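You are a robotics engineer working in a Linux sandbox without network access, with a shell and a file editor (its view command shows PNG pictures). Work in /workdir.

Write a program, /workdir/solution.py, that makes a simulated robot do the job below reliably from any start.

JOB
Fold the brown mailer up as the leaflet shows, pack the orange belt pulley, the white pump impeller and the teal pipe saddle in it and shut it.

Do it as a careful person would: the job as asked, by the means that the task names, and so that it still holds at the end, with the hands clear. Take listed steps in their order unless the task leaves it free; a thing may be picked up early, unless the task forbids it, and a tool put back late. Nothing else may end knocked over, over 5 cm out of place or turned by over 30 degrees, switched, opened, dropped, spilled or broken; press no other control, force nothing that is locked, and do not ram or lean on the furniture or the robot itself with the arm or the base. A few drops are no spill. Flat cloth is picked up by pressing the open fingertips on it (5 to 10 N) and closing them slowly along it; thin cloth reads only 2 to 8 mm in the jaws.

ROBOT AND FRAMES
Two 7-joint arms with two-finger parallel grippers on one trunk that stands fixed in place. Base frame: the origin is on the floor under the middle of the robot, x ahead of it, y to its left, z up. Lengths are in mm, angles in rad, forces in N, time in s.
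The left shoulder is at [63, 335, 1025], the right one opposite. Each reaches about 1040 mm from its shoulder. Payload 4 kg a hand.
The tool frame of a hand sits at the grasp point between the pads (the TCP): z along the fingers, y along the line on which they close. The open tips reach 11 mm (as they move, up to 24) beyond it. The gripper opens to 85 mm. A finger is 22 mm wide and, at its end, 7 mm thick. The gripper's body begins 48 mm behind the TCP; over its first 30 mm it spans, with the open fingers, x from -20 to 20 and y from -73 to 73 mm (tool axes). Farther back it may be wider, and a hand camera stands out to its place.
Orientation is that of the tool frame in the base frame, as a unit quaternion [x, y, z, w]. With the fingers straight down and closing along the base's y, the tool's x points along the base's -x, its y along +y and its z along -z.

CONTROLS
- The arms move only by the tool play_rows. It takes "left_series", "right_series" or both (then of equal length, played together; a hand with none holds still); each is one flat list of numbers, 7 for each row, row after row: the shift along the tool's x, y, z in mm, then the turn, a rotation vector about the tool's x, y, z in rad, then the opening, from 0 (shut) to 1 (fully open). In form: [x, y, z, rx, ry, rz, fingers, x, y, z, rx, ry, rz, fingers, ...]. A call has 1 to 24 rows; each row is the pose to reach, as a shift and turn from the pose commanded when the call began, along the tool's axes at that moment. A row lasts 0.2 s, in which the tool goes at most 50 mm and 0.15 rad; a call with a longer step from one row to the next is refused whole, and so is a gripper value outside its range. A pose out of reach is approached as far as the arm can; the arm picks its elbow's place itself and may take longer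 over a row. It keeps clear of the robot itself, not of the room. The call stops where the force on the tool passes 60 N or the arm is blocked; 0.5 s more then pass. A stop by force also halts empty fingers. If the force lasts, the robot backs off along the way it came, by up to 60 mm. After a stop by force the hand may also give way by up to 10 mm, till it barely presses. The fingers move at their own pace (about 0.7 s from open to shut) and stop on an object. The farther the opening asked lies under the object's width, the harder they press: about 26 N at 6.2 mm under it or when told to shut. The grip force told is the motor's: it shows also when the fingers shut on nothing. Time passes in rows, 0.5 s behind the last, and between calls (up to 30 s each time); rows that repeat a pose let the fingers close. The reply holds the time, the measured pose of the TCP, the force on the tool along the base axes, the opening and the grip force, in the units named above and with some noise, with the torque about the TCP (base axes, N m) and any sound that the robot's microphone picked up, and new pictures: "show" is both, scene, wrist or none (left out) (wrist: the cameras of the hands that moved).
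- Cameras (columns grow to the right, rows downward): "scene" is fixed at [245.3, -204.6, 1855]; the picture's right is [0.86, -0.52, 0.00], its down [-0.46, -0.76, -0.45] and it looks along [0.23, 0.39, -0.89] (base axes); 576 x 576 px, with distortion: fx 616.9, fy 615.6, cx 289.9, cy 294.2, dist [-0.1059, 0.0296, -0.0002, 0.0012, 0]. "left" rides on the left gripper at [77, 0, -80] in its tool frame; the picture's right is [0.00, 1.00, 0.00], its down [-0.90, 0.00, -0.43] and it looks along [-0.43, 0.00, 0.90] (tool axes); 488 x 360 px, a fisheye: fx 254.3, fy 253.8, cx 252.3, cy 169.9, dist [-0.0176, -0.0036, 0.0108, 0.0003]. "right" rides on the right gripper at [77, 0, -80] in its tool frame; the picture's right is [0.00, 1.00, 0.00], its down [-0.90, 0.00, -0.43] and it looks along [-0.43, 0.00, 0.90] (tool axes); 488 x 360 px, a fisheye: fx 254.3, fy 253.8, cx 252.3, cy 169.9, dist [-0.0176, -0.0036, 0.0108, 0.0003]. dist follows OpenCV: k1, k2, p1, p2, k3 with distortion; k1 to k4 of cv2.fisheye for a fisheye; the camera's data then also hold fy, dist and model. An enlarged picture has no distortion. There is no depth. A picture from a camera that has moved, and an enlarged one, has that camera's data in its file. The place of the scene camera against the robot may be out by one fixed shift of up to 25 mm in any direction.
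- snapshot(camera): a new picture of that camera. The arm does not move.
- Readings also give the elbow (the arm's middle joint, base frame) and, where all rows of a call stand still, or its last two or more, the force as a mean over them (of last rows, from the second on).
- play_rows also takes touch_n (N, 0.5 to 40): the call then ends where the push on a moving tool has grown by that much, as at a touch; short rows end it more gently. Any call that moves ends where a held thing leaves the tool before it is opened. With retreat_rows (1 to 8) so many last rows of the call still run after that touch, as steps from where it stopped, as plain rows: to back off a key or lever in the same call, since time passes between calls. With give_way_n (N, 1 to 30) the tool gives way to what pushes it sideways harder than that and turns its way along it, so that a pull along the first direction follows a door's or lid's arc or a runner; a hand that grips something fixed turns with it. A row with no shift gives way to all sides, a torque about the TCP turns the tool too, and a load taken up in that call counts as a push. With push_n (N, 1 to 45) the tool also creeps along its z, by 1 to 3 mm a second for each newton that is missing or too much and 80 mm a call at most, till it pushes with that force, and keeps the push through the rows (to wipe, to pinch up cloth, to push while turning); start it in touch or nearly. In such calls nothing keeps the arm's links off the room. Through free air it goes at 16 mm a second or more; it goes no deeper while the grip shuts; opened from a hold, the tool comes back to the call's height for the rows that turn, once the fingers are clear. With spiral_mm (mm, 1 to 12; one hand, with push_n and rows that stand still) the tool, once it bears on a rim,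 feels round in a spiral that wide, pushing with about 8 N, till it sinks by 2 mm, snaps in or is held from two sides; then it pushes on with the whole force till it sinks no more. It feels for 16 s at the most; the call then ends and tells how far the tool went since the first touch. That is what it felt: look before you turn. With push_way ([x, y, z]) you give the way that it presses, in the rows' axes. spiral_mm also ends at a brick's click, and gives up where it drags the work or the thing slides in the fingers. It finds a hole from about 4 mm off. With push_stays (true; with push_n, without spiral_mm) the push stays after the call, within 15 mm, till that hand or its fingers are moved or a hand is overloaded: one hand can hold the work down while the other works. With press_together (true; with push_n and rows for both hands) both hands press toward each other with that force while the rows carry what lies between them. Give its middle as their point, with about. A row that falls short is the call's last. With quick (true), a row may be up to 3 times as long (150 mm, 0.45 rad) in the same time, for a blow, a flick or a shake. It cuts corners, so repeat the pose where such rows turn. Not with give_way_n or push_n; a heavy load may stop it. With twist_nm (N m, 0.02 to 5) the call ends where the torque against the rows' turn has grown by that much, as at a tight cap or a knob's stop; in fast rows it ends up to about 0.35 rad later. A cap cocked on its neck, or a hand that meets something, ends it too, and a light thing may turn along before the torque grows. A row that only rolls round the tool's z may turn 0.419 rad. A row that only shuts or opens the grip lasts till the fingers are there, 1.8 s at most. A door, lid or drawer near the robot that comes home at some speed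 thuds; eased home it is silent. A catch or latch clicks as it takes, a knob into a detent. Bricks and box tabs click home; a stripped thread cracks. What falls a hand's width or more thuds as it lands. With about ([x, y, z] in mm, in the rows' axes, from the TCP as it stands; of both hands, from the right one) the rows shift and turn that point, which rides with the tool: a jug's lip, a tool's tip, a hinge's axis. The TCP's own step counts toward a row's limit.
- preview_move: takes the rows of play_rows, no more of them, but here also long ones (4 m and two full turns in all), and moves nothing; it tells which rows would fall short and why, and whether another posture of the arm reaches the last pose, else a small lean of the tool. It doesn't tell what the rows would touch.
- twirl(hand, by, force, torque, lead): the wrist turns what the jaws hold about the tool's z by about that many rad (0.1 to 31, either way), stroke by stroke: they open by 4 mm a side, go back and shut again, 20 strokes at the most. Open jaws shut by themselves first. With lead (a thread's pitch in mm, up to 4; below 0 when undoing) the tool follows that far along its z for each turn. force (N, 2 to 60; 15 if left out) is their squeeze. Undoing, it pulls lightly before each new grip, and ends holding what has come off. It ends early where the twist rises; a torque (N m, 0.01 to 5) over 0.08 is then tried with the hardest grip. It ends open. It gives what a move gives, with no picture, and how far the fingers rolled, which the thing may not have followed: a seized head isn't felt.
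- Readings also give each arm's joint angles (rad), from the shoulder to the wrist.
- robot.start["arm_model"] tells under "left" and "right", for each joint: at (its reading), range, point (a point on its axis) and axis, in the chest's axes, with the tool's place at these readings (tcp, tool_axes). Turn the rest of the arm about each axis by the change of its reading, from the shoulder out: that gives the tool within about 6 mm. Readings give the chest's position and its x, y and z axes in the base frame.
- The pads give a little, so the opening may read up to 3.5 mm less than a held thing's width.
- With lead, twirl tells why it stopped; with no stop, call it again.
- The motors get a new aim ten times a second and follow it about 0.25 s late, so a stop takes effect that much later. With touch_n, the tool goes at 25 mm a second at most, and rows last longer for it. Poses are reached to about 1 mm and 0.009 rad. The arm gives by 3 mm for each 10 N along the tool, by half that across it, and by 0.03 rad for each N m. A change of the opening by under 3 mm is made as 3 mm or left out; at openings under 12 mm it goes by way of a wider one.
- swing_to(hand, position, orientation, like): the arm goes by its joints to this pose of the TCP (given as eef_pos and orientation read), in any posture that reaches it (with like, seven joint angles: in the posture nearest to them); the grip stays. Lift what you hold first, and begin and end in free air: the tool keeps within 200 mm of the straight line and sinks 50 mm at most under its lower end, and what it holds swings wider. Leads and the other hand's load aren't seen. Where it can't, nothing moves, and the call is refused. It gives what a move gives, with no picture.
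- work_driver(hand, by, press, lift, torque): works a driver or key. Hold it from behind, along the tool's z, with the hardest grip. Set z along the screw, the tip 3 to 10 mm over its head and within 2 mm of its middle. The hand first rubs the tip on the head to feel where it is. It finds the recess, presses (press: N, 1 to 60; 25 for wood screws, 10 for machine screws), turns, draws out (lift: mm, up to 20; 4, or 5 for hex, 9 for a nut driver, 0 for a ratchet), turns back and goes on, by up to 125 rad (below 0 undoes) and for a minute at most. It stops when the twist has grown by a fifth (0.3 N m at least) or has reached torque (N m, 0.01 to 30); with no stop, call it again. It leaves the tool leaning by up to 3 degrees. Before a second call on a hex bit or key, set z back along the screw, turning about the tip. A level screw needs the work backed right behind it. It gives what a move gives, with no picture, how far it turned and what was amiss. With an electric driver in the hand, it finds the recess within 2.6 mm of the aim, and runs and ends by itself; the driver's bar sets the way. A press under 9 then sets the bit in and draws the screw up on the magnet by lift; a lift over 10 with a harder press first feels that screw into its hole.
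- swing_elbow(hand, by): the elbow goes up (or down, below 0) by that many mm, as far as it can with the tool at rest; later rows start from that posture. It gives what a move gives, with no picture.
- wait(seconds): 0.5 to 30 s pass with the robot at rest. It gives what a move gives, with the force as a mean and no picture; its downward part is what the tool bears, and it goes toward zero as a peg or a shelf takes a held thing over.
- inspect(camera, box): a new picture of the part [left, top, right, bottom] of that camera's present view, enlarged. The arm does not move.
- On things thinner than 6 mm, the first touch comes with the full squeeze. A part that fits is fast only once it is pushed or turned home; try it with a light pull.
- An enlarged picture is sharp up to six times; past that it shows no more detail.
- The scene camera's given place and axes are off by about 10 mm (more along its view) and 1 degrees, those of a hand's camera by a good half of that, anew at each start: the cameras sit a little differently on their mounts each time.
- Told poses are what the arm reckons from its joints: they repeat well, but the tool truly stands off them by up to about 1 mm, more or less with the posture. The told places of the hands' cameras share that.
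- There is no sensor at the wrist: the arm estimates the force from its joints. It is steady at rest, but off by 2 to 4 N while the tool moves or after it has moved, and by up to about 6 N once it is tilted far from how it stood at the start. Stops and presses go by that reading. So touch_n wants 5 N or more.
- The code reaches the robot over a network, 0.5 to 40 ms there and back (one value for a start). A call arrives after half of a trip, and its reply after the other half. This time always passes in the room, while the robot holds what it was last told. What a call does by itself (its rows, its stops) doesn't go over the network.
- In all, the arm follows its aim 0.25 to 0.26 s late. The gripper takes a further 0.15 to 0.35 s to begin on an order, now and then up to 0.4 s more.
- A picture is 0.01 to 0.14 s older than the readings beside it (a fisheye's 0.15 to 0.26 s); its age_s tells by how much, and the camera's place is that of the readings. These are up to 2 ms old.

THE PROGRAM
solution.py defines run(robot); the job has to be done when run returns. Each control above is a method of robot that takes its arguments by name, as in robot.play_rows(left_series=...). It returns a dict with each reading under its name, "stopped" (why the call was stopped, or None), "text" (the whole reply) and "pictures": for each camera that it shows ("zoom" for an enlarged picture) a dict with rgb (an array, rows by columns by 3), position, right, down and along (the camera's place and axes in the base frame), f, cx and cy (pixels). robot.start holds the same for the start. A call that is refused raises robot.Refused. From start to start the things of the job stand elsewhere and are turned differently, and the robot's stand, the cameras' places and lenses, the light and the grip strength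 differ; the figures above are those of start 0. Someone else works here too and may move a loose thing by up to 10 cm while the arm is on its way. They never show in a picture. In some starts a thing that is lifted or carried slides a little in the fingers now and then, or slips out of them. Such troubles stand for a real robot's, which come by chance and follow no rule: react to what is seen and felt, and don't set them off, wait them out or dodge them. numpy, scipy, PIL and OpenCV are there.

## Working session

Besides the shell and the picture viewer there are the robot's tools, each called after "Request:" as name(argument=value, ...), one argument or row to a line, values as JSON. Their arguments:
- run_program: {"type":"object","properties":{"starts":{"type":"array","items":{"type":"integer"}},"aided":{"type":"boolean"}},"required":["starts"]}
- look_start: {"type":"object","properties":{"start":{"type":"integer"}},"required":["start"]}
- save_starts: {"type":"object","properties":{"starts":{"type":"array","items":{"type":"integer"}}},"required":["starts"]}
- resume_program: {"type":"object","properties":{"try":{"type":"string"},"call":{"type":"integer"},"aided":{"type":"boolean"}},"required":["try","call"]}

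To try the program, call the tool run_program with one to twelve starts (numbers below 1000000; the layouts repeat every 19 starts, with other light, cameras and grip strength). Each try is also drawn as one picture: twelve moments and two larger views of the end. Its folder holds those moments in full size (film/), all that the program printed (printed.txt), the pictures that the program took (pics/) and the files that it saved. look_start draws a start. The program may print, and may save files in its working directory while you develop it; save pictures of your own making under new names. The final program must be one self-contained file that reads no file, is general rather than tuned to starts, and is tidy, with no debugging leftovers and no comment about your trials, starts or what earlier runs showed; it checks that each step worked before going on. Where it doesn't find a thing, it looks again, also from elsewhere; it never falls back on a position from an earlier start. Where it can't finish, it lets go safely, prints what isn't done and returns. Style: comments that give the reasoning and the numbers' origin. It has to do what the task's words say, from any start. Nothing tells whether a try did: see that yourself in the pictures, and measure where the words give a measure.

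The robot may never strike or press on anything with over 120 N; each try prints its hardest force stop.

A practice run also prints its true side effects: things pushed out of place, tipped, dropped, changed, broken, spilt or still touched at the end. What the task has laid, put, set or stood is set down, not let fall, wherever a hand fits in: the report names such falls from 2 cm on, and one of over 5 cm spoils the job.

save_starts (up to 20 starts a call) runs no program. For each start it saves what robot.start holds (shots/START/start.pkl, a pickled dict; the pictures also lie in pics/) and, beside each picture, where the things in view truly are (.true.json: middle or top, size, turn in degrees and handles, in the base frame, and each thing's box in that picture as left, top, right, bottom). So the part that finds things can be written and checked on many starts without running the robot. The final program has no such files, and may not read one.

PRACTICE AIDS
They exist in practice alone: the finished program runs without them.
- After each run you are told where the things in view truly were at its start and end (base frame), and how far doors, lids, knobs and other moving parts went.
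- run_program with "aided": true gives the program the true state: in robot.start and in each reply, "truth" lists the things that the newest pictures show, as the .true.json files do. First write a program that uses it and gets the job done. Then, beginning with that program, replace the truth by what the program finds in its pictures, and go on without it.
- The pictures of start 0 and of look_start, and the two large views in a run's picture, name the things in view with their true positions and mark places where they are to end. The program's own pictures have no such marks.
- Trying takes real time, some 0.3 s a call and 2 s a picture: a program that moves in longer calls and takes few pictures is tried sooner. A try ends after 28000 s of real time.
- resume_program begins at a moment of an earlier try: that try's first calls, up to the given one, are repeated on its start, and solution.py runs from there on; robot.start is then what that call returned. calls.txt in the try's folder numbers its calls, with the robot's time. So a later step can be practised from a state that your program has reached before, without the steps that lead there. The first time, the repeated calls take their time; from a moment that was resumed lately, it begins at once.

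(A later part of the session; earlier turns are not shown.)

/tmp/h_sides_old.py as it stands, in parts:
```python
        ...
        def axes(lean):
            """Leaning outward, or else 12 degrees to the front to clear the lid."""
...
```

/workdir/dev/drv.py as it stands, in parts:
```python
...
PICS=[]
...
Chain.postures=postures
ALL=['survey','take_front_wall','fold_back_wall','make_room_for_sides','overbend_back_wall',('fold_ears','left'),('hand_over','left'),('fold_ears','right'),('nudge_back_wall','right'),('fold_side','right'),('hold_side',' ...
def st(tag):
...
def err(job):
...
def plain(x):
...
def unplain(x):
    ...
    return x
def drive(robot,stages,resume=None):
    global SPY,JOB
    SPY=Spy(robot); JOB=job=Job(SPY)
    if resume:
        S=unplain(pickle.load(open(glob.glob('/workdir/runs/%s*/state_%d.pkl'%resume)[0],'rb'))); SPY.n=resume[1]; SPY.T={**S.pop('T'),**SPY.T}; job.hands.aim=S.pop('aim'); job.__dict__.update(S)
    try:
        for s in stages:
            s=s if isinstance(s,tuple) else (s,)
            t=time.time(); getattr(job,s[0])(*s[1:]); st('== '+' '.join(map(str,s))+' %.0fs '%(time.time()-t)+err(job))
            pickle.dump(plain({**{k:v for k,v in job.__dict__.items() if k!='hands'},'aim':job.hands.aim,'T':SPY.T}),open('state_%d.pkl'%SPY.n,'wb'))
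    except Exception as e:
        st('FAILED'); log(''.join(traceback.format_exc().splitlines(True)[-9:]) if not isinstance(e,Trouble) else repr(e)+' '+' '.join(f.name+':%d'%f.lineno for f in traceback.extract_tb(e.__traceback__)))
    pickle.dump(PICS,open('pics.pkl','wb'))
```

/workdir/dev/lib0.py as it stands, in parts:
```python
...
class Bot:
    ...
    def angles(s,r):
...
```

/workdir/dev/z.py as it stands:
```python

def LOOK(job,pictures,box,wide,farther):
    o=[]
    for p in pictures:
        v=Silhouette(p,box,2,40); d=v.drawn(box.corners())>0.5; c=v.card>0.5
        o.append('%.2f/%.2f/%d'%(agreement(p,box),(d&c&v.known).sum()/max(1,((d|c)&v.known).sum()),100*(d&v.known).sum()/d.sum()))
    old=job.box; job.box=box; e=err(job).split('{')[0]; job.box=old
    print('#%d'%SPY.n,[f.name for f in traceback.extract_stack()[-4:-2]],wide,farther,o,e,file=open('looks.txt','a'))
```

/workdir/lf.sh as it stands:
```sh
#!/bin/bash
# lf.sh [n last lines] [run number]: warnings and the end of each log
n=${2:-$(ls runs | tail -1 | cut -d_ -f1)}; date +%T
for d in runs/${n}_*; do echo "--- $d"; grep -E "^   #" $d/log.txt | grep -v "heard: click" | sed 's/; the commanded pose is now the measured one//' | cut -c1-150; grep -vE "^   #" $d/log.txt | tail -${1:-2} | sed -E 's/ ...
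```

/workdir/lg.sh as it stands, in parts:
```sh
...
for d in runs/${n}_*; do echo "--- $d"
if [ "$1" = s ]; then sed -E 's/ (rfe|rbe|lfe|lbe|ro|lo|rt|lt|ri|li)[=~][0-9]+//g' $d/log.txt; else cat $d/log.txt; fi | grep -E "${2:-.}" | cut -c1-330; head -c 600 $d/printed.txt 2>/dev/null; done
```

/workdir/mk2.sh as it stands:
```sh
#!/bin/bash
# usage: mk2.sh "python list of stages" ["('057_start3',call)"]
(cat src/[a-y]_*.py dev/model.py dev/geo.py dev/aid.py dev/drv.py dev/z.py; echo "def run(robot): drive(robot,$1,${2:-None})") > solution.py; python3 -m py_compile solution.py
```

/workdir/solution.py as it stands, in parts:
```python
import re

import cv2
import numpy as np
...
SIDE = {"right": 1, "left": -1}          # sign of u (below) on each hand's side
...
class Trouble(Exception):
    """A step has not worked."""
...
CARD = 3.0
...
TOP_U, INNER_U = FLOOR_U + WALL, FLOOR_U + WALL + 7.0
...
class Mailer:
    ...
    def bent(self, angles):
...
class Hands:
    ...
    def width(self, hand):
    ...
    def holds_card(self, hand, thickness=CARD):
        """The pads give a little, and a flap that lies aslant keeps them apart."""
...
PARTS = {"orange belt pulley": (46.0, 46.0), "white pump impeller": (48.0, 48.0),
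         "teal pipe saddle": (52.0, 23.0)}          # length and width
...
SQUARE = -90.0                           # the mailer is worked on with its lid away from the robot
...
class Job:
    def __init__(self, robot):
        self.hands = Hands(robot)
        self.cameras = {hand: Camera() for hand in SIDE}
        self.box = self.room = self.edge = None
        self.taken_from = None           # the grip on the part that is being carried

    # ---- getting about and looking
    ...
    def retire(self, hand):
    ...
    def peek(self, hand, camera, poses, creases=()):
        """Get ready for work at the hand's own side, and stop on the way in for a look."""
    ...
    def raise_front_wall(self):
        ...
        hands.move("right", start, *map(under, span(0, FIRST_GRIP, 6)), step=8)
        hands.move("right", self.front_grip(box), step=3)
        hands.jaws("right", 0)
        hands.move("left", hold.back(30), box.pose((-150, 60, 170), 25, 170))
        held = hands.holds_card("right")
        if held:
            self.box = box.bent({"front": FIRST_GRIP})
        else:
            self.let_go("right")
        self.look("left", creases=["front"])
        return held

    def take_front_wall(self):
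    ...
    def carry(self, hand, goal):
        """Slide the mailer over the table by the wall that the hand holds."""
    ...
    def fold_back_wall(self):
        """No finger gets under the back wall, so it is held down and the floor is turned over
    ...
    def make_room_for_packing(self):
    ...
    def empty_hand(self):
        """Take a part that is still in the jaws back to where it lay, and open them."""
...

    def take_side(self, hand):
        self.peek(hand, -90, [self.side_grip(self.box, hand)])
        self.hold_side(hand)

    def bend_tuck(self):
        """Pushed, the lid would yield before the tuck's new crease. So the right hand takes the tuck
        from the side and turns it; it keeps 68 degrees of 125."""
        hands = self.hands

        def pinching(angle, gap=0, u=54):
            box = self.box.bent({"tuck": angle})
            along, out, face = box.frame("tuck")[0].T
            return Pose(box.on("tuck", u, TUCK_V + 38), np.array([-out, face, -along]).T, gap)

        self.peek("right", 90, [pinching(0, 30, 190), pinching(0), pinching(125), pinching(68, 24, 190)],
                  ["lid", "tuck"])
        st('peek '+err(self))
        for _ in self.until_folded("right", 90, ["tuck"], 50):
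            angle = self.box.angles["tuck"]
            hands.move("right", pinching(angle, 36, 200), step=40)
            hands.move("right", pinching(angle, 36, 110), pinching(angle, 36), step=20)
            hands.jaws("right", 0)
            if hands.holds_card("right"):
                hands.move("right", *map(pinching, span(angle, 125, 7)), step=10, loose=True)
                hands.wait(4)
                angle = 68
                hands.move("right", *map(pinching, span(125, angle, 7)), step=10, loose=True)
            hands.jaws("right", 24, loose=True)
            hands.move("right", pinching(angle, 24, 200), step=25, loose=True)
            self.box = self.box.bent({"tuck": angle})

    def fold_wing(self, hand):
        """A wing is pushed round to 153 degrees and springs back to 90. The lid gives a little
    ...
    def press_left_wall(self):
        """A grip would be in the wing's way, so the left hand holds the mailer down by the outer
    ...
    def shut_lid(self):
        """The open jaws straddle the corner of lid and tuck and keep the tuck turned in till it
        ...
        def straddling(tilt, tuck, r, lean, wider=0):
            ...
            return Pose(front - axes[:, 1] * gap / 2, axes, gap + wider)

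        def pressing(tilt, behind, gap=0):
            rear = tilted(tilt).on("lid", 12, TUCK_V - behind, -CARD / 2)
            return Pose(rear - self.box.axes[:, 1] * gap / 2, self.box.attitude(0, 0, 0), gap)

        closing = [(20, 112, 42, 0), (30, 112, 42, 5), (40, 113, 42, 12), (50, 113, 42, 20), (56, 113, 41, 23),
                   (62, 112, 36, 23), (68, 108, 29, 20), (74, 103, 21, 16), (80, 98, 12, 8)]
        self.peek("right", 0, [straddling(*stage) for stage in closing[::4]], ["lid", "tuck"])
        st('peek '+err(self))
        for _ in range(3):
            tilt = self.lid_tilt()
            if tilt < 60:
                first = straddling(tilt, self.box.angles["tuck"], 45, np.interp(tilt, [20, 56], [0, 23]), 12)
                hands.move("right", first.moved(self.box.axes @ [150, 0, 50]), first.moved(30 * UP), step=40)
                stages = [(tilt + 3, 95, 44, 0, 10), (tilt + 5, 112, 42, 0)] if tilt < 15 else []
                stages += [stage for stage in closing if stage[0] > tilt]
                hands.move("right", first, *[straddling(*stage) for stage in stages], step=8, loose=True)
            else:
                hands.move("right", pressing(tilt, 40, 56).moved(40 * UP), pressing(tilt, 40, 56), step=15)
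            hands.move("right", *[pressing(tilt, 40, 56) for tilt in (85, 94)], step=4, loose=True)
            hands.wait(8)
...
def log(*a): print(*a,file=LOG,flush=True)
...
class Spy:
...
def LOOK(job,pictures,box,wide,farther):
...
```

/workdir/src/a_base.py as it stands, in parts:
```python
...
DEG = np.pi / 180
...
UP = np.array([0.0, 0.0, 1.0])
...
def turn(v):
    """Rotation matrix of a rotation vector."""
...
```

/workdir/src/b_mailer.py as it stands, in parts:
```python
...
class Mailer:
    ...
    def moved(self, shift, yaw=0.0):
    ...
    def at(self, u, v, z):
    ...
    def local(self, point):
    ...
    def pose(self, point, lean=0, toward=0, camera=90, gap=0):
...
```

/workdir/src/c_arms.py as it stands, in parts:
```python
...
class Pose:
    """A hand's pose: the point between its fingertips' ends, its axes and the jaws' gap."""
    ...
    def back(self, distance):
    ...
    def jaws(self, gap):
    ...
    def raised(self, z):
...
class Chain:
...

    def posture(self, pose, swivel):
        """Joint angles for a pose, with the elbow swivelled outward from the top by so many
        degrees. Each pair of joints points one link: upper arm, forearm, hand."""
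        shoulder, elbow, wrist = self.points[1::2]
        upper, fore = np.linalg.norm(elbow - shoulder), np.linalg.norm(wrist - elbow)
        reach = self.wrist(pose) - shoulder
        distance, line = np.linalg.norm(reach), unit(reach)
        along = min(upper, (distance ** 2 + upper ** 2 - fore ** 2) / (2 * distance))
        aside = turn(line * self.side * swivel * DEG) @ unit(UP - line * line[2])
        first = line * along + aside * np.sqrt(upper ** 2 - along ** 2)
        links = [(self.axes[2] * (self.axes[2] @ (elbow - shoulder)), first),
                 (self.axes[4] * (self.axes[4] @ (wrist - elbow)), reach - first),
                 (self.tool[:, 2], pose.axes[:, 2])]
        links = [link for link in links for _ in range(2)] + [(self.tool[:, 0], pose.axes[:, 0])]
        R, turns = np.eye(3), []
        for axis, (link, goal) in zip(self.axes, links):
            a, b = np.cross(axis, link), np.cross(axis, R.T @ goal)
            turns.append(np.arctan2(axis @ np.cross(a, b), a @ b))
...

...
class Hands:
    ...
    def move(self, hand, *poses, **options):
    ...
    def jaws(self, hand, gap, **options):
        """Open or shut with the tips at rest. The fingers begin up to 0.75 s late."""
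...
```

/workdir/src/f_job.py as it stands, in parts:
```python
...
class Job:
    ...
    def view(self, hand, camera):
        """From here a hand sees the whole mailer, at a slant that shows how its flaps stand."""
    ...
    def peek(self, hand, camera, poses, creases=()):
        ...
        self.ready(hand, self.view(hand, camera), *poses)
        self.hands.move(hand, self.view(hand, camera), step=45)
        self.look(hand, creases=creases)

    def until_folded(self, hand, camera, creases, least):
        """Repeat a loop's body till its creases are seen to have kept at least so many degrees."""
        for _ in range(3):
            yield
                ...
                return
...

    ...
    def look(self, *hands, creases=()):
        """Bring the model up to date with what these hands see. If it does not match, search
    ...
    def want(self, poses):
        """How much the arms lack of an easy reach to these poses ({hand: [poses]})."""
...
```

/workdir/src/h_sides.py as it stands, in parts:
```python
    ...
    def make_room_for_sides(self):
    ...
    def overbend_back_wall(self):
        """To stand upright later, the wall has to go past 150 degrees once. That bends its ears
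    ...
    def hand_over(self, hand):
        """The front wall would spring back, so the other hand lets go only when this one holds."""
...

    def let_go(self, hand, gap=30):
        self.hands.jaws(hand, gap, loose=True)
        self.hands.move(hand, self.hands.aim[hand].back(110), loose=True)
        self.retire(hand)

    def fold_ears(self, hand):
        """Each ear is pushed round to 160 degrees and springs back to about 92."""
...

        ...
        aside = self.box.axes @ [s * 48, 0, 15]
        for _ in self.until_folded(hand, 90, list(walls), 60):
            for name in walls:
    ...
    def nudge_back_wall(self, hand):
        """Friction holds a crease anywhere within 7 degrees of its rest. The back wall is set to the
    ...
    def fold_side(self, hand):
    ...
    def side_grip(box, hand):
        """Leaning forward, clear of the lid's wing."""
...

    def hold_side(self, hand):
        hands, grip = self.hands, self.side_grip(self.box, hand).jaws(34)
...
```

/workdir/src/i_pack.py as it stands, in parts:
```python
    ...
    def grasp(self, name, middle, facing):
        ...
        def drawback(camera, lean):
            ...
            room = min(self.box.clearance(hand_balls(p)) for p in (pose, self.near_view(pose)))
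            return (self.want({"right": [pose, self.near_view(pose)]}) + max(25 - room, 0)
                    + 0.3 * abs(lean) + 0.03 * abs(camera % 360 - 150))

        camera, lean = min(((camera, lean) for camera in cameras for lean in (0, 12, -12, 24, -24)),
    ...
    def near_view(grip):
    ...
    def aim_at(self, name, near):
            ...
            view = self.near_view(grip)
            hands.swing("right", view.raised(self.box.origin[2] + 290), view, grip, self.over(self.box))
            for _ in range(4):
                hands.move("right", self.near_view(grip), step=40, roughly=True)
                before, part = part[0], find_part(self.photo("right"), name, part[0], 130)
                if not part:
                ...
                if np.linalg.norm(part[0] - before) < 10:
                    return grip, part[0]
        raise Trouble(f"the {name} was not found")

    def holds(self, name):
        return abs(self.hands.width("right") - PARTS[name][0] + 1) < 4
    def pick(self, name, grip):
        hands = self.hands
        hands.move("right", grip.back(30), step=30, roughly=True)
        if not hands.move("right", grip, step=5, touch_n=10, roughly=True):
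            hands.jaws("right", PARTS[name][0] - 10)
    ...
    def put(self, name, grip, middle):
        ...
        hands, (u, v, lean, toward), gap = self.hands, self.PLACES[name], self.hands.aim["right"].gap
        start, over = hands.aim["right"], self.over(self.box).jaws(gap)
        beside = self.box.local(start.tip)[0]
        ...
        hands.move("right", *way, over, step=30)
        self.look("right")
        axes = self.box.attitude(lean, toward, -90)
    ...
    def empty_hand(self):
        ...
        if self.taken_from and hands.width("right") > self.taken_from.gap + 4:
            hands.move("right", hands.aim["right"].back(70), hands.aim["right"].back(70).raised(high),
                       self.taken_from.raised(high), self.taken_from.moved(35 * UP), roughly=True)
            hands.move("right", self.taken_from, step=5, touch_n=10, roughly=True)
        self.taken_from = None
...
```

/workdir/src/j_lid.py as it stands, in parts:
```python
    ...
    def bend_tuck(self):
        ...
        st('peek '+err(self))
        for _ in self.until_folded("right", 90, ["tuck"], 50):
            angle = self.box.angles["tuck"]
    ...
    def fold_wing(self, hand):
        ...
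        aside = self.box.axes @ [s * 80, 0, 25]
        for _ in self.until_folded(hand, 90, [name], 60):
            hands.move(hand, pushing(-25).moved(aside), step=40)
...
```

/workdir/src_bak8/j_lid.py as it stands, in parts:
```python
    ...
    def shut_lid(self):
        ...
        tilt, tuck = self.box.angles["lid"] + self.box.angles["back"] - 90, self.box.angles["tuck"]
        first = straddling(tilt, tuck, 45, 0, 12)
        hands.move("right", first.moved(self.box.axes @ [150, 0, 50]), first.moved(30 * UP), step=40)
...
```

```bash
cd /workdir && cat > dev/ed.py <<'E'
def sub(f,a,b):
    f='/workdir/src/'+f+'.py' if '/' not in f else f
    s=open(f).read(); assert s.count(a)==1,(f,a,s.count(a)); open(f,'w').write(s.replace(a,b))
E
python3 - <<'E'
exec(open('/workdir/dev/ed.py').read())
sub('c_arms','''    def posture(self, pose, swivel):''','''    def roll(self, pose):
        """The camera's heading, counted from the line out from the shoulder. The wrist's stop lies
        near 180 degrees."""
        out, camera = pose.tip - self.points[1], pose.axes[:, 0]
        return np.arctan2(np.cross(out, camera)[2], out[:2] @ camera[:2]) / DEG

    def rolling(self, start, goal):
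        """A way that turns the hand about the upright without passing that stop."""
        roll = (self.roll(start) - self.roll(goal)) * DEG
        return [Pose(goal.tip + (start.tip - goal.tip) * k, turn(UP * roll * k) @ goal.axes, goal.gap)
                for k in (2 / 3, 1 / 3, 0)]

    def posture(self, pose, swivel):''')
sub('f_job','''    def until_folded(self, hand, camera, creases, least):
        """Repeat a loop's body till its creases are seen to have kept at least so many degrees."""
''','''    def until_folded(self, hand, creases, least, yielding):
        """Repeat a loop's body till its creases are seen to have kept at least so many degrees.
        The yielding ones may have shifted on the way."""
''')
sub('f_job','''            self.hands.move(hand, self.view(hand, camera), step=45)
            pictures = self.look(hand, creases=creases)
''','''            self.hands.move(hand, self.view(hand, 90), step=45)
            pictures = self.look(hand, creases=yielding + creases)
''')
sub('h_sides','self.until_folded(hand, 90, list(walls), 60)','self.until_folded(hand, list(walls), 60, ["back", "lid"])')
sub('j_lid','self.until_folded("right", 90, ["tuck"], 50)','self.until_folded("right", ["tuck"], 50, ["lid"])')
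sub('j_lid','self.until_folded(hand, 90, [name], 60)','self.until_folded(hand, [name], 60, ["lid"])')
sub('i_pack','''            return (self.want({"right": [pose, self.near_view(pose)]}) + max(25 - room, 0)
                    + 0.3 * abs(lean) + 0.03 * abs(camera % 360 - 150))
''','''            roll = self.hands.chains["right"].roll(pose)
            return (self.want({"right": [pose, self.near_view(pose)]}) + max(25 - room, 0)
                    + 0.3 * abs(lean) + 0.03 * abs(roll - 120) + 2 * max(abs(roll) - 145, 0))
''')
sub('i_pack','''view, grip, self.over(self.box))
            for _ in range(4):
                hands.move("right", self.near_view(grip), step=40, roughly=True)
''','''view, *self.way_in(grip))
            hands.move("right", view, step=40, roughly=True)
            for _ in range(4):
''')
sub('i_pack','''                    return grip, part[0]
''','''                    return grip, part[0]
                hands.move("right", *self.rolling(self.near_view(grip)), roughly=True)
''')
sub('i_pack','''    def holds(self, name):''','''    def rolling(self, goal):
        return self.hands.chains["right"].rolling(self.hands.aim["right"], goal)

    def way_in(self, start):
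        """From a part's place to over the mailer: low round the lid's wing, or else over the lid."""
        over, beside = self.over(self.box).jaws(start.gap), self.box.local(start.tip)[0]
        if beside > 150:
            first = start.moved(self.box.axes[:, 0] * max(0, 250 - beside))
            last = Pose(self.box.at(250, 0, 45), over.axes, over.gap)
        else:
            first, last = (pose.raised(self.box.origin[2] + 270) for pose in (start, over))
        return [first, *self.hands.chains["right"].rolling(first, last), last.raised(over.tip[2] - 30), over]

    def holds(self, name):''')
s=open('/workdir/src/i_pack.py').read(); a=s.index('        start, over = hands.aim["right"], self.over'); b=s.index('        self.look("right")')
s=s[:a]+'        hands.move("right", *self.way_in(hands.aim["right"]), step=30)\n'+s[b:]; open('/workdir/src/i_pack.py','w').write(s)
sub('i_pack','''        hands.move("right", grip.back(30), step=30, roughly=True)
''','''        hands.move("right", *self.rolling(grip.back(70)), grip.back(30), roughly=True)
''')
sub('i_pack','''            hands.move("right", hands.aim["right"].back(70), hands.aim["right"].back(70).raised(high),
                       self.taken_from.raised(high), self.taken_from.moved(35 * UP), roughly=True)
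''','''            hands.move("right", hands.aim["right"].back(70), hands.aim["right"].back(70).raised(high), roughly=True)
            hands.move("right", *self.rolling(self.taken_from.raised(high)), self.taken_from.moved(35 * UP))
''')
E
ls runs/076_start60/state_*; ./mk2.sh "ALL[ALL.index(('pack','teal pipe saddle')):]" "('076_start60',255)"
```

```text
runs/076_start60/state_114.pkl
runs/076_start60/state_123.pkl
runs/076_start60/state_142.pkl
runs/076_start60/state_147.pkl
runs/076_start60/state_171.pkl
runs/076_start60/state_174.pkl
runs/076_start60/state_177.pkl
runs/076_start60/state_201.pkl
runs/076_start60/state_207.pkl
runs/076_start60/state_231.pkl
runs/076_start60/state_255.pkl
runs/076_start60/state_41.pkl
runs/076_start60/state_72.pkl
runs/076_start60/state_81.pkl
runs/076_start60/state_82.pkl
runs/076_start60/state_95.pkl
```

Request:
resume_program(
  try="076_start60",
  call=255,
  aided=true,
)

```text
start 60: the program ran to its end; ended at 852 s after 123 calls; force stops 0; side effects: none; picture: runs/077_start60/film.png
truly, at the start (base frame, mm): brown mailer middle [453.0, 190.0, 741.0], turned -115.0 degrees; orange belt pulley middle [531.0, -239.0, 752.0], turned 4.0 degrees; brown mailer inside top [457.0, 188.0, 743.0], turned -115.0 degrees; white pump impeller middle [526.0, -169.0, 752.0], turned 4.0 degrees; teal pipe saddle middle [522.0, -100.0, 752.0], turned 4.0 degrees; grey order tray middle [526.0, -169.0, 744.0], turned 4.0 degrees; brown mailer left outer wall middle [505.0, 301.0, 741.0], turned to -0.0 degrees (shut 90.0, open 0.0); brown mailer back wall middle [531.0, 154.0, 741.0], turned to -0.0 degrees (shut 90.0, open 0.0); brown mailer left back ear middle [575.0, 252.0, 741.0], turned to 0.0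 degrees (shut 90.0, open 0.0); brown mailer left wall top middle [521.0, 335.0, 741.0], turned to -0.0 degrees (shut 90.0, open 0.0); brown mailer front wall middle [376.0, 226.0, 741.0], turned to 0.0 degrees (shut 90.0, open 0.0); brown mailer left front ear middle [423.0, 323.0, 741.0], turned to -0.0 degrees (shut 90.0, open 0.0); brown mailer left inner wall middle [537.0, 368.0, 741.0], turned to -0.0 degrees (shut 90.0, open 0.0); brown mailer lid middle [606.0, 118.0, 741.0], turned to -0.0 degrees (shut 90.0, open 0.0); brown mailer left lid wing middle [649.0, 211.0, 741.0], turned to 0.0 degrees (shut 90.0, open 0.0); brown mailer right back ear middle [483.0, 57.0, 741.0], turned to 0.0 degrees (shut 90.0, open 0.0)
truly, at the end (base frame, mm): brown mailer middle [484.0, 121.0, 741.0], turned -91.0 degrees; orange belt pulley middle [497.0, 80.0, 751.0], turned 28.0 degrees; brown mailer inside top [488.0, 121.0, 743.0], turned -91.0 degrees; teal pipe saddle middle [469.0, 121.0, 751.0], turned -91.0 degrees; grey order tray middle [526.0, -169.0, 744.0], turned 4.0 degrees; brown mailer left wall top middle [485.0, 206.0, 809.0], turned to 92.9 degrees (shut 90.0, open 0.0); brown mailer right wall top middle [483.0, 36.0, 809.0], turned to 91.1 degrees (shut 90.0, open 0.0); brown mailer left outer wall middle [485.0, 209.0, 776.0], turned to 89.6 degrees (shut 90.0, open 0.0); brown mailer right outer wall middle [483.0, 32.0, 776.0], turned to 89.6 degrees (shut 90.0, open 0.0); brown mailer left lid wing middle [487.0, 198.0, 782.0], turned to 89.2 degrees (shut 90.0, open 0.0); brown mailer right lid wing middle [485.0, 43.0, 782.0], turned to 89.1 degrees (shut 90.0, open 0.0); brown mailer right inner wall middle [483.0, 39.0, 776.0], turned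 to 88.3 degrees (shut 90.0, open 0.0); blue cloth middle [713.0, 665.0, 763.0], its own corners [[637.0, 689.0, 741.0], [644.0, 576.0, 747.0], [791.0, 699.0, 741.0], [698.0, 727.0, 758.0]], 21% lying open
truly, parts that move: brown mailer left outer wall turns from 90 (shut) to 0 (open) degrees: -0 at the start, -0 to 90.4 on the way, 89.6 at the end; brown mailer back wall turns from 90 (shut) to 0 (open) degrees: -0 at the start, -1.9 to 154.7 on the way, 91.1 at the end; brown mailer left back ear turns from 90 (shut) to 0 (open) degrees: 0 at the start, -52.1 to 159 on the way, 89.7 at the end; brown mailer left wall top turns from 90 (shut) to 0 (open) degrees: -0 at the start, -0 to 98.5 on the way, 92.9 at the end; brown mailer front wall turns from 90 (shut) to 0 (open) degrees: 0 at the start, -16.1 to 92.1 on the way, 89.3 at the end; brown mailer left front ear turns from 90 (shut) to 0 (open) degrees: -0 at the start, -0 to 158.6 on the way, 89.8 at the end; brown mailer left inner wall turns from 90 (shut) to 0 (open) degrees: -0 at the start, -0 to 110.4 on the way, 86.5 at the end; brown mailer lid turns from 90 (shut) to 0 (open) degrees: -0 at the start, -31.7 to 91.5 on the way, 91.4 at the end
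```

```bash
cd /workdir && sed -E 's/ d\[[-0-9,]*\]//g; s/ (rfe|rbe|lfe|lbe|ro|lo|rt|lt|ri|li)[=~][0-9]+//g; s/\| \[.*\| hh/| hh/' runs/077_start60/log.txt | cut -c1-200; cut -c1-120 runs/077_start60/looks.txt
```

```text
   #0 taken
#265 near [-2.6  0.5 -0.3] 270 | front=89 back=89 lid=-12 | hh362 q0.40r6 el1286 sw24,-23
#268 gripped | front=89 back=89 lid=-12 | hh620 q0.56l6 el1292 sw23,-23
#276 down err [-0.8, 0.3, -0.3] 0.4 {} | front=89 back=89 lid~-12 | hh387 q0.45r6 el1124 sw71,-23
#281 in box [  0.7 -16.2] true [  0.3 -15.   11. ] | front=89 back=89 lid=-12 | hh386 q0.45r6 el1122 sw69,-23
#281 == pack teal pipe saddle 25s err [-0.8, 0.3, -0.3] 0.4 {'lid': 3} | front=89 back=89 lid=-12 | hh1000000000 q9.00 el1000000000 sw69,-23
#282 == retire right 1s err [-0.8, 0.3, -0.3] 0.4 {'lid': 3} | front~89 back~89 lid=-12 | hh740 q0.30r6 el1292 sw72,-23
#291 == take_side left 7s err [-0.5, 1.6, -0.3] -0.3 {'lid': 3} | front=89 back=89 lid=-12 | hh350 q0.05l7 el1292 sw72,-1
#297 peek err [-0.8, -1.0, -0.3] -0.7 {} | front=89 back=89 lid=-12 | hh204 q0.18l4 el1292 sw27,-1
#308 kept err [-0.0, -0.9, -0.3] -0.0 {} | front=90 back=90 lid=-12 tuck=68 | hh105 q0.18l4 el1021 sw21,-1
#308 == bend_tuck 39s err [-0.0, -0.9, -0.3] -0.0 {} | front=90 back=90 lid=-12 tuck=68 | hh1000000000 q9.00 el1000000000 sw21,-1
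#314 peek err [-0.3, -0.9, -0.3] 0.0 {} | front=90 back=90 lid=-12 tuck=68 | hh202 q0.18l4 el1371 sw27,-1
#322 kept err [-0.7, -0.7, -0.3] -0.3 {} | front=90 back=90 lid=-14 tuck=68 rw=89 | hh84 q0.18l4 el1110 sw27,-1
#322 == fold_wing right 28s err [-0.7, -0.7, -0.3] -0.3 {} | front=90 back=90 lid=-14 tuck=68 rw=89 | hh1000000000 q9.00 el1000000000 sw27,-1
#331 == take_side right 15s err [-1.4, -1.2, -0.3] -0.5 {} | front~90 back~90 lid~-14 tuck~68 rw=89 | hh31 q0.18l4 el1211 sw33,-1
#334 == let_go left 5s err [-0.4, -1.2, -0.3] 0.5 {} | front=90 back=90 lid=-14 tuck=68 rw=89 | hh32 q0.16l4 el1298 sw33,-34
#340 peek err [0.3, 0.0, -0.3] 0.6 {'tuck': -3} | front=90 back=90 lid=-14 tuck=68 rw=89 | hh202 q0.45l6 el1298 sw33,23
#348 kept err [-0.1, -0.9, -0.3] 0.6 {'tuck': -3} | front=90 back=90 lid=-14 tuck=68 rw=89 lw=89 | hh87 q0.50l6 el1160 sw33,24
#348 == fold_wing left 30s err [-0.1, -0.9, -0.3] 0.6 {'tuck': -3} | front=90 back=90 lid=-14 tuck=68 rw=89 lw=89 | hh1000000000 q9.00 el1000000000 sw33,24
#356 == press_left_wall 17s err [0.1, 1.2, -0.3] 1.8 {} | front~90 back~90 lid~-14 tuck~68 rw~89 lw=89 | hh114 q0.45l6 el1298 sw33,16
#359 == let_go right 6s err [0.1, 0.2, -0.3] 1.8 {'tuck': -3} | front=90 back=90 lid=-14 tuck=68 rw=89 lw=89 | hh114 q0.53r6 el1298 sw44,16
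#365 peek err [-0.5, -0.6, -0.3] -0.5 {'tuck': -19} | front=90 back=90 lid=-14 tuck=68 rw=89 lw=89 | hh229 q0.52r6 el1362 sw-2,16
#370 pressed | front=89 back~90 lid=92 tuck=88 rw=89 lw=89 | hh34 q0.32r6 el1258 sw-12,16
#375 shut? err [0.2, -2.3, -0.3] 0.2 {} | front=89 back=91 lid=91 tuck=88 rw=89 lw=89 | hh34 q0.63l4 el1303 sw1,16
#376 == shut_lid 38s err [0.2, -2.3, -0.3] 0.2 {} | front=89 back=91 lid=91 tuck=88 rw~89 lw=89 | hh267 q0.74r4 el1403 sw1,14
#377 == retire left 1s err [0.2, -2.3, -0.3] 0.2 {} | front=89 back=91 lid=91 tuck=88 rw=89 lw~89 | hh508 q0.65l6 el1403 sw1,8
#378 == retire right 1s err [0.2, -2.3, -0.3] 0.2 {} | front~89 back~91 lid~91 tuck~88 rw=89 lw=89 | hh630 q0.65l6 el1419 sw-3,8
#274 ['pack', 'put'] False 0 ['0.92/0.92/27'] err [-0.8, 0.3, -0.3] 0.4 
#288 ['take_side', 'peek'] False 0 ['0.93/0.93/91'] err [0.5, 2.6, -0.3] 0.7 
#297 ['bend_tuck', 'peek'] False 0 ['0.91/0.91/89'] err [-0.8, -1.0, -0.3] -0.7 
#308 ['bend_tuck', 'until_folded'] False 0 ['0.93/0.93/88'] err [-0.0, -0.9, -0.3] -0.0 
#314 ['fold_wing', 'peek'] False 0 ['0.93/0.93/87'] err [-0.3, -0.9, -0.3] 0.0 
#322 ['fold_wing', 'until_folded'] False 0 ['0.97/0.97/89'] err [-0.7, -0.7, -0.3] -0.3 
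#328 ['take_side', 'peek'] False 0 ['0.93/0.93/88'] err [-1.4, -1.2, -0.3] -0.5 
#340 ['fold_wing', 'peek'] False 0 ['0.94/0.94/87'] err [0.3, 0.0, -0.3] 0.6 
#348 ['fold_wing', 'until_folded'] False 0 ['0.96/0.97/93'] err [-0.1, -0.9, -0.3] 0.6 
#354 ['press_left_wall', 'peek'] False 0 ['0.96/0.95/87'] err [0.1, 1.2, -0.3] 1.8 
#365 ['shut_lid', 'peek'] False 0 ['0.94/0.94/89'] err [-0.5, -0.6, -0.3] -0.5 
#375 ['drive', 'shut_lid'] False 0 ['0.98/0.98/97'] err [0.2, -2.3, -0.3] 0.2 
```

```bash
cd /workdir && sed -i 's/step=45/step=40/g' src/*.py && python3 - <<'E'
exec(open('/workdir/dev/ed.py').read())
sub('j_lid','''    def take_side(self, hand):
        self.peek(hand, -90, [self.side_grip(self.box, hand)])
        self.hold_side(hand)

''','')
s=open('/workdir/src/h_sides.py').read(); s=s[:s.index('    def hold_side(self, hand):')]
s+='''    def take_side(self, hand):
        hands = self.hands
        for _ in range(3):
            self.peek(hand, -90, [self.side_grip(self.box, hand)], ["lid"])
            grip = self.side_grip(self.box, hand).jaws(34)
            hands.move(hand, grip.back(90), grip.back(45))
            if not hands.move(hand, grip, step=5, touch_n=15):
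                hands.jaws(hand, 0)
            if hands.holds_card(hand, INNER_U - TOP_U + CARD):
                return
            self.let_go(hand)
        raise Trouble("the side wall is not in the jaws")
'''
open('/workdir/src/h_sides.py','w').write(s)
sub('h_sides','''    def let_go(self, hand, gap=30):
        self.hands.jaws(hand, gap, loose=True)
''','''    def let_go(self, hand):
        self.hands.jaws(hand, max(30, self.hands.width(hand)), loose=True)
''')
sub('j_lid','''closing[::4]], ["lid", "tuck"])
        st('peek '+err(self))
''','''closing[::4]], ["lid"])
        tuck = self.box.angles["tuck"]
''')
sub('j_lid','straddling(tilt, self.box.angles["tuck"], 45','straddling(tilt, tuck, 45')
sub('i_pack','''        self.let_go("right")

    @staticmethod
    def over''','''        self.bench = self.box
        self.let_go("right")

    @staticmethod
    def over''')
sub('f_job','self.box = self.room = self.edge = None\n','self.box = self.room = self.edge = None\n        self.bench = None                # where the mailer is put for packing and closing\n')
open('/workdir/src/k_run.py','w').write('''
    # ---- the whole job, in the leaflet's order

    def fold_front_and_back(self):
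        self.take_front_wall()
        self.fold_back_wall()
        self.make_room_for_sides()
        self.overbend_back_wall()

    def fold_all_ears(self):
        self.fold_ears("left")
        self.hand_over("left")
        self.fold_ears("right")

    def fold_sides(self):
        self.nudge_back_wall("right")
        self.fold_side("right")
        self.take_side("right")
        self.let_go("left")
        self.fold_side("left")
        self.make_room_for_packing()

    def fold_flaps(self):
        self.retire("right")
        self.take_side("left")
        self.back_to_bench()
        self.bend_tuck()
        self.fold_wing("right")
        self.take_side("right")
        self.let_go("left")
        self.fold_wing("left")

    def close(self):
        self.press_left_wall()
        self.let_go("right")
        self.shut_lid()
        for hand in SIDE:
            self.retire(hand)

    def give_up(self):
        for hand in SIDE if self.box else ():
            try:
                if hand == "right" and self.taken_from:
                    self.empty_hand()
                self.let_go(hand)
            except (Trouble, self.hands.robot.Refused) as trouble:
                print(f"The {hand} hand could not get right away: {trouble}")


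def run(robot):
    job = Job(robot)
    steps = [("find the mailer", job.survey),
             ("fold up its front and back", job.fold_front_and_back),
             ("fold in its ears", job.fold_all_ears),
             ("roll over and lock its sides", job.fold_sides),
             *[(f"pack the {name}", partial(job.pack, name)) for name in PARTS],
             ("fold its tuck and wings", job.fold_flaps),
             ("shut it", job.close)]
    for n, (_, step) in enumerate(steps):
        try:
            step()
        except Exception as trouble:     # whatever has gone wrong, the hands have to let go
            print(f"Stopped: {trouble}. Not done: {'; '.join(what for what, _ in steps[n:])}.")
            job.give_up()
            return
    print("The mailer is folded, packed and shut.")
''')
sub('a_base','import re\n','import re\nfrom functools import partial\n')
sub('j_lid','''    def bend_tuck(self):''','''    def back_to_bench(self):
        """If the mailer has been moved while no hand held it, slide it back into easy reach."""
        if np.linalg.norm(self.box.origin - self.bench.origin) > 25 or abs(self.box.yaw - SQUARE) > 10:
            self.carry("left", self.bench.bent(self.box.angles))

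    def bend_tuck(self):''')
sub('dev/drv.py',"('hold_side','right')","('take_side','right')")
sub('dev/drv.py',"('take_side','left'),","('take_side','left'),'back_to_bench',")
s=open('/workdir/dev/drv.py').read(); s=s[:s.index('def drive')]
s+='''DEPTH=[0]
def wrap(name):
    f=getattr(Job,name)
    def g(job,*a):
        t=time.time(); DEPTH[0]+=1
        try: r=f(job,*a)
        except Exception as e:
            if DEPTH[0]==1:
                st('FAILED'); log(''.join(traceback.format_exc().splitlines(True)[-9:]) if not isinstance(e,Trouble) else repr(e)+' '+' '.join(f.name+':%d'%f.lineno for f in traceback.extract_tb(e.__traceback__)))
            raise
        finally: DEPTH[0]-=1
        if DEPTH[0]==0:
            st('== '+' '.join([name,*map(str,a)])+' %.0fs '%(time.time()-t)+err(job))
            pickle.dump(plain({**{k:v for k,v in job.__dict__.items() if k!='hands'},'aim':job.hands.aim,'T':SPY.T}),open('state_%d.pkl'%SPY.n,'wb'))
        return r
    setattr(Job,name,g)
for name in {s[0] if isinstance(s,tuple) else s for s in ALL}: wrap(name)
_init=Job.__init__
def init(self,robot):
    global JOB
    _init(self,robot); JOB=self
Job.__init__=init
_run=run
def drive(robot,stages,resume=None):
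    global SPY
    SPY=Spy(robot)
    if stages is ALL and not resume: _run(SPY)
    else:
        job=Job(SPY)
        if resume:
            S=unplain(pickle.load(open(glob.glob('/workdir/runs/%s*/state_%d.pkl'%resume)[0],'rb'))); SPY.n=resume[1]; SPY.T={**S.pop('T'),**SPY.T}; job.hands.aim=S.pop('aim'); job.__dict__.update(S)
        try:
            for s in stages:
                if callable(s): s(job); continue
                s=s if isinstance(s,tuple) else (s,)
                getattr(job,s[0])(*s[1:])
        except Exception as e: log(repr(e))
    pickle.dump(PICS,open('pics.pkl','wb'))
'''
open('/workdir/dev/drv.py','w').write(s)
E
cat > mkfinal.sh <<'E'
#!/bin/bash
# builds the final, self-contained solution.py from src (debug lines stripped)
cat src/[a-y]_*.py | grep -vE "^\s*(st\(|LOOK\(|m=SPY)" > solution.py; python3 -m py_compile solution.py && ! grep -nE "SPY|err\(|LOOK" solution.py; wc -l solution.py
E
chmod +x mkfinal.sh; ./mkfinal.sh; ./mk2.sh ALL
```

```text
1612 solution.py
```

Request:
run_program(
  starts=[59,70],
  aided=true,
)

```text
start 59: the program ran to its end; ended at 841 s after 390 calls; force stops 0; side effects: none; picture: runs/078_start59/film.png
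truly, at the start (base frame, mm): brown mailer middle [477.0, 189.0, 741.0], turned -72.0 degrees; orange belt pulley middle [555.0, -273.0, 752.0], turned -44.0 degrees; brown mailer inside top [481.0, 190.0, 743.0], turned -72.0 degrees; white pump impeller middle [604.0, -223.0, 752.0], turned -44.0 degrees; teal pipe saddle middle [652.0, -173.0, 752.0], turned -44.0 degrees; brown mailer back wall middle [559.0, 216.0, 741.0], turned to -0.0 degrees (shut 90.0, open 0.0); brown mailer left back ear middle [523.0, 317.0, 741.0], turned to 0.0 degrees (shut 90.0, open 0.0); brown mailer front wall middle [396.0, 162.0, 741.0], turned to 0.0 degrees (shut 90.0, open 0.0); brown mailer left outer wall middle [439.0, 305.0, 741.0], turned to -0.0 degrees (shut 90.0, open 0.0); brown mailer right back ear middle [591.0, 113.0, 741.0], turned to 0.0 degrees (shut 90.0, open 0.0); brown mailer right outer wall middle [516.0, 72.0, 741.0], turned to -0.0 degrees (shut 90.0, open 0.0); brown mailer lid middle [638.0, 242.0, 741.0], turned to -0.0 degrees (shut 90.0, open 0.0); brown mailer left front ear middle [364.0, 264.0, 741.0], turned to -0.0 degrees (shut 90.0, open 0.0); brown mailer left wall top middle [427.0, 340.0, 741.0], turned to -0.0 degrees (shut 90.0, open 0.0); brown mailer right front ear middle [431.0, 60.0, 741.0], turned to -0.0 degrees (shut 90.0, open 0.0); brown mailer left lid wing middle [605.0, 339.0, 741.0], turned to 0.0 degrees (shut 90.0, open 0.0)
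truly, at the end (base frame, mm): brown mailer middle [481.0, 121.0, 741.0], turned -91.0 degrees; orange belt pulley middle [497.0, 79.0, 751.0], turned 13.0 degrees; brown mailer inside top [485.0, 121.0, 743.0], turned -91.0 degrees; teal pipe saddle middle [459.0, 122.0, 751.0], turned 89.0 degrees; grey order tray middle [604.0, -223.0, 744.0], turned -44.0 degrees; brown mailer right wall top middle [480.0, 36.0, 809.0], turned to 91.4 degrees (shut 90.0, open 0.0); brown mailer left wall top middle [482.0, 206.0, 809.0], turned to 92.9 degrees (shut 90.0, open 0.0); brown mailer right outer wall middle [480.0, 32.0, 776.0], turned to 89.6 degrees (shut 90.0, open 0.0); brown mailer left outer wall middle [482.0, 209.0, 776.0], turned to 89.6 degrees (shut 90.0, open 0.0); brown mailer right lid wing middle [482.0, 44.0, 782.0], turned to 89.5 degrees (shut 90.0, open 0.0); brown mailer right front ear middle [451.0, 36.0, 774.0], turned to 89.4 degrees (shut 90.0, open 0.0); brown mailer left lid wing middle [484.0, 198.0, 782.0], turned to 89.3 degrees (shut 90.0, open 0.0); brown mailer right inner wall middle [480.0, 39.0, 776.0], turned to 88.0 degrees (shut 90.0, open 0.0); brown mailer left inner wall middle [482.0, 202.0, 776.0], turned to 86.5 degrees (shut 90.0, open 0.0); blue cloth middle [764.0, 615.0, 763.0], its own corners [[687.0, 638.0, 741.0], [694.0, 526.0, 747.0], [841.0, 649.0, 741.0], [748.0, 676.0, 758.0]], 21% lying open
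truly, parts that move: brown mailer back wall turns from 90 (shut) to 0 (open) degrees: -0 at the start, -3 to 155.3 on the way, 91.1 at the end; brown mailer left back ear turns from 90 (shut) to 0 (open) degrees: 0 at the start, -54 to 156.2 on the way, 89.5 at the end; brown mailer front wall turns from 90 (shut) to 0 (open) degrees: 0 at the start, -16.2 to 92.4 on the way, 89.3 at the end; brown mailer left outer wall turns from 90 (shut) to 0 (open) degrees: -0 at the start, -0.1 to 90.4 on the way, 89.6 at the end; brown mailer right back ear turns from 90 (shut) to 0 (open) degrees: 0 at the start, -54 to 157.1 on the way, 89.5 at the end; brown mailer right outer wall turns from 90 (shut) to 0 (open) degrees: -0 at the start, -0.3 to 90.4 on the way, 89.6 at the end; brown mailer lid turns from 90 (shut) to 0 (open) degrees: -0 at the start, -32.5 to 91.5 on the way, 91.4 at the end; brown mailer left front ear turns from 90 (shut) to 0 (open) degrees: -0 at the start, -0 to 159.1 on the way, 89.7 at the end
The mailer is folded, packed and shut.

start 70: the program ran to its end; ended at 844 s after 384 calls; force stops 0; side effects: none; picture: runs/078_start70/film.png
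truly, at the start (base frame, mm): brown mailer middle [502.0, 78.0, 741.0], turned -108.0 degrees; orange belt pulley middle [444.0, -357.0, 752.0], turned -32.0 degrees; brown mailer inside top [506.0, 76.0, 743.0], turned -108.0 degrees; white pump impeller middle [481.0, -298.0, 752.0], turned -32.0 degrees; teal pipe saddle middle [518.0, -239.0, 752.0], turned -32.0 degrees; brown mailer front wall middle [421.0, 103.0, 741.0], turned to 0.0 degrees (shut 90.0, open 0.0); brown mailer right front ear middle [389.0, 0.0, 741.0], turned to -0.0 degrees (shut 90.0, open 0.0); brown mailer right outer wall middle [465.0, -39.0, 741.0], turned to -0.0 degrees (shut 90.0, open 0.0); brown mailer right wall top middle [454.0, -75.0, 741.0], turned to -0.0 degrees (shut 90.0, open 0.0); brown mailer back wall middle [583.0, 52.0, 741.0], turned to -0.0 degrees (shut 90.0, open 0.0); brown mailer right back ear middle [550.0, -50.0, 741.0], turned to 0.0 degrees (shut 90.0, open 0.0); grey order tray middle [481.0, -298.0, 744.0], turned -32.0 degrees; brown mailer right inner wall middle [443.0, -110.0, 741.0], turned to -0.0 degrees (shut 90.0, open 0.0); brown mailer left front ear middle [454.0, 206.0, 741.0], turned to -0.0 degrees (shut 90.0, open 0.0); brown mailer left outer wall middle [539.0, 194.0, 741.0], turned to -0.0 degrees (shut 90.0, open 0.0); brown mailer left back ear middle [614.0, 155.0, 741.0], turned to 0.0 degrees (shut 90.0, open 0.0)
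truly, at the end (base frame, mm): brown mailer middle [480.0, 119.0, 741.0], turned -92.0 degrees; orange belt pulley middle [496.0, 78.0, 751.0], turned 18.0 degrees; brown mailer inside top [484.0, 119.0, 743.0], turned -92.0 degrees; teal pipe saddle middle [458.0, 120.0, 751.0], turned 88.0 degrees; grey order tray middle [481.0, -298.0, 744.0], turned -32.0 degrees; blue cloth middle [714.0, 515.0, 763.0], its own corners [[637.0, 539.0, 741.0], [644.0, 426.0, 747.0], [791.0, 549.0, 741.0], [698.0, 577.0, 758.0]], 21% lying open; brown mailer right wall top middle [477.0, 34.0, 809.0], turned to 91.2 degrees (shut 90.0, open 0.0); brown mailer left wall top middle [483.0, 204.0, 809.0], turned to 93.0 degrees (shut 90.0, open 0.0); brown mailer right outer wall middle [477.0, 30.0, 776.0], turned to 89.6 degrees (shut 90.0, open 0.0); brown mailer left outer wall middle [484.0, 207.0, 776.0], turned to 89.6 degrees (shut 90.0, open 0.0); brown mailer right lid wing middle [480.0, 42.0, 782.0], turned to 89.8 degrees (shut 90.0, open 0.0); brown mailer right front ear middle [448.0, 35.0, 774.0], turned to 89.4 degrees (shut 90.0, open 0.0); brown mailer right inner wall middle [477.0, 38.0, 776.0], turned to 88.2 degrees (shut 90.0, open 0.0); brown mailer left lid wing middle [485.0, 196.0, 782.0], turned to 90.0 degrees (shut 90.0, open 0.0)
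truly, parts that move: brown mailer front wall turns from 90 (shut) to 0 (open) degrees: 0 at the start, -16.2 to 91.6 on the way, 89.3 at the end; brown mailer right front ear turns from 90 (shut) to 0 (open) degrees: -0 at the start, -0 to 156.1 on the way, 89.4 at the end; brown mailer right outer wall turns from 90 (shut) to 0 (open) degrees: -0 at the start, -0.2 to 90.4 on the way, 89.6 at the end; brown mailer right wall top turns from 90 (shut) to 0 (open) degrees: -0 at the start, -0.1 to 95.6 on the way, 91.2 at the end; brown mailer back wall turns from 90 (shut) to 0 (open) degrees: -0 at the start, -1.9 to 153.1 on the way, 91.1 at the end; brown mailer right back ear turns from 90 (shut) to 0 (open) degrees: 0 at the start, -46.5 to 156 on the way, 89.5 at the end; brown mailer right inner wall turns from 90 (shut) to 0 (open) degrees: -0 at the start, -0.1 to 109 on the way, 88.2 at the end; brown mailer left front ear turns from 90 (shut) to 0 (open) degrees: -0 at the start, -0 to 153.5 on the way, 89.4 at the end
The mailer is folded, packed and shut.
```

```bash
cd /workdir && ./lf.sh 1; grep -h kept runs/078*/log.txt | sed 's/|.*//' | cut -c1-150
```

```text
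07:03:13
--- runs/078_start59
   #207 stopped in row 1 (left hand): the held thing left the tool
#390 == retire left 1s err [0.9, -0.2, -0.1] -0.3 {} | front~89 back~91 lid~91 tuck~88 rfe=89 rbe=90 rw=90 ro=90 rt=91 ri=88 lfe=90 lbe~90 lw=89 lo=90 lt=93 li~86 | [481, 121, 741] -91 0 | R[381,-4,289] f[-1,1,0] g0 L[-379,-17,291] f[1,-1,0] g0 | hh631 q0.66l6 el1421 sw-3,8
The mailer is folded, packed and shut.
--- runs/078_start70
#384 == retire left 1s err [-0.6, -0.7, -0.4] -0.2 {} | front~89 back~91 lid~91 tuck~88 rfe=89 rbe=90 rw=90 ro=90 rt=91 ri=88 lfe=89 lbe~90 lw~90 lo=90 lt=93 li~86 | [480, 119, 741] -92 0 | R[379,3,290] f[1,0,0] g0 L[-380,-23,290] f[1,2,1] g0 | hh630 q0.63l6 el1411 sw-3,19
The mailer is folded, packed and shut.
#120 kept err [0.9, 0.7, -0.1] -0.4 {'right back ear': 8, 'left front ear': 12} 
#148 kept err [0.9, 0.3, -0.1] 0.0 {'left front ear': 12} 
#320 kept err [0.0, 0.7, -0.1] 0.0 {} 
#334 kept err [-0.2, 0.7, -0.1] -0.6 {} 
#360 kept err [0.5, 0.0, -0.1] 0.2 {'tuck': -4} 
#114 kept err [1.6, 3.1, -0.4] -0.3 {'right back ear': 4} 
#142 kept err [0.3, 1.2, -0.4] -0.8 {} 
#314 kept err [-0.7, 0.7, -0.4] 0.5 {'tuck': -4} 
#328 kept err [0.1, 0.7, -0.4] 0.0 {'tuck': -4} 
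#354 kept err [1.9, 1.8, -0.4] 0.2 {'tuck': -3} 
```

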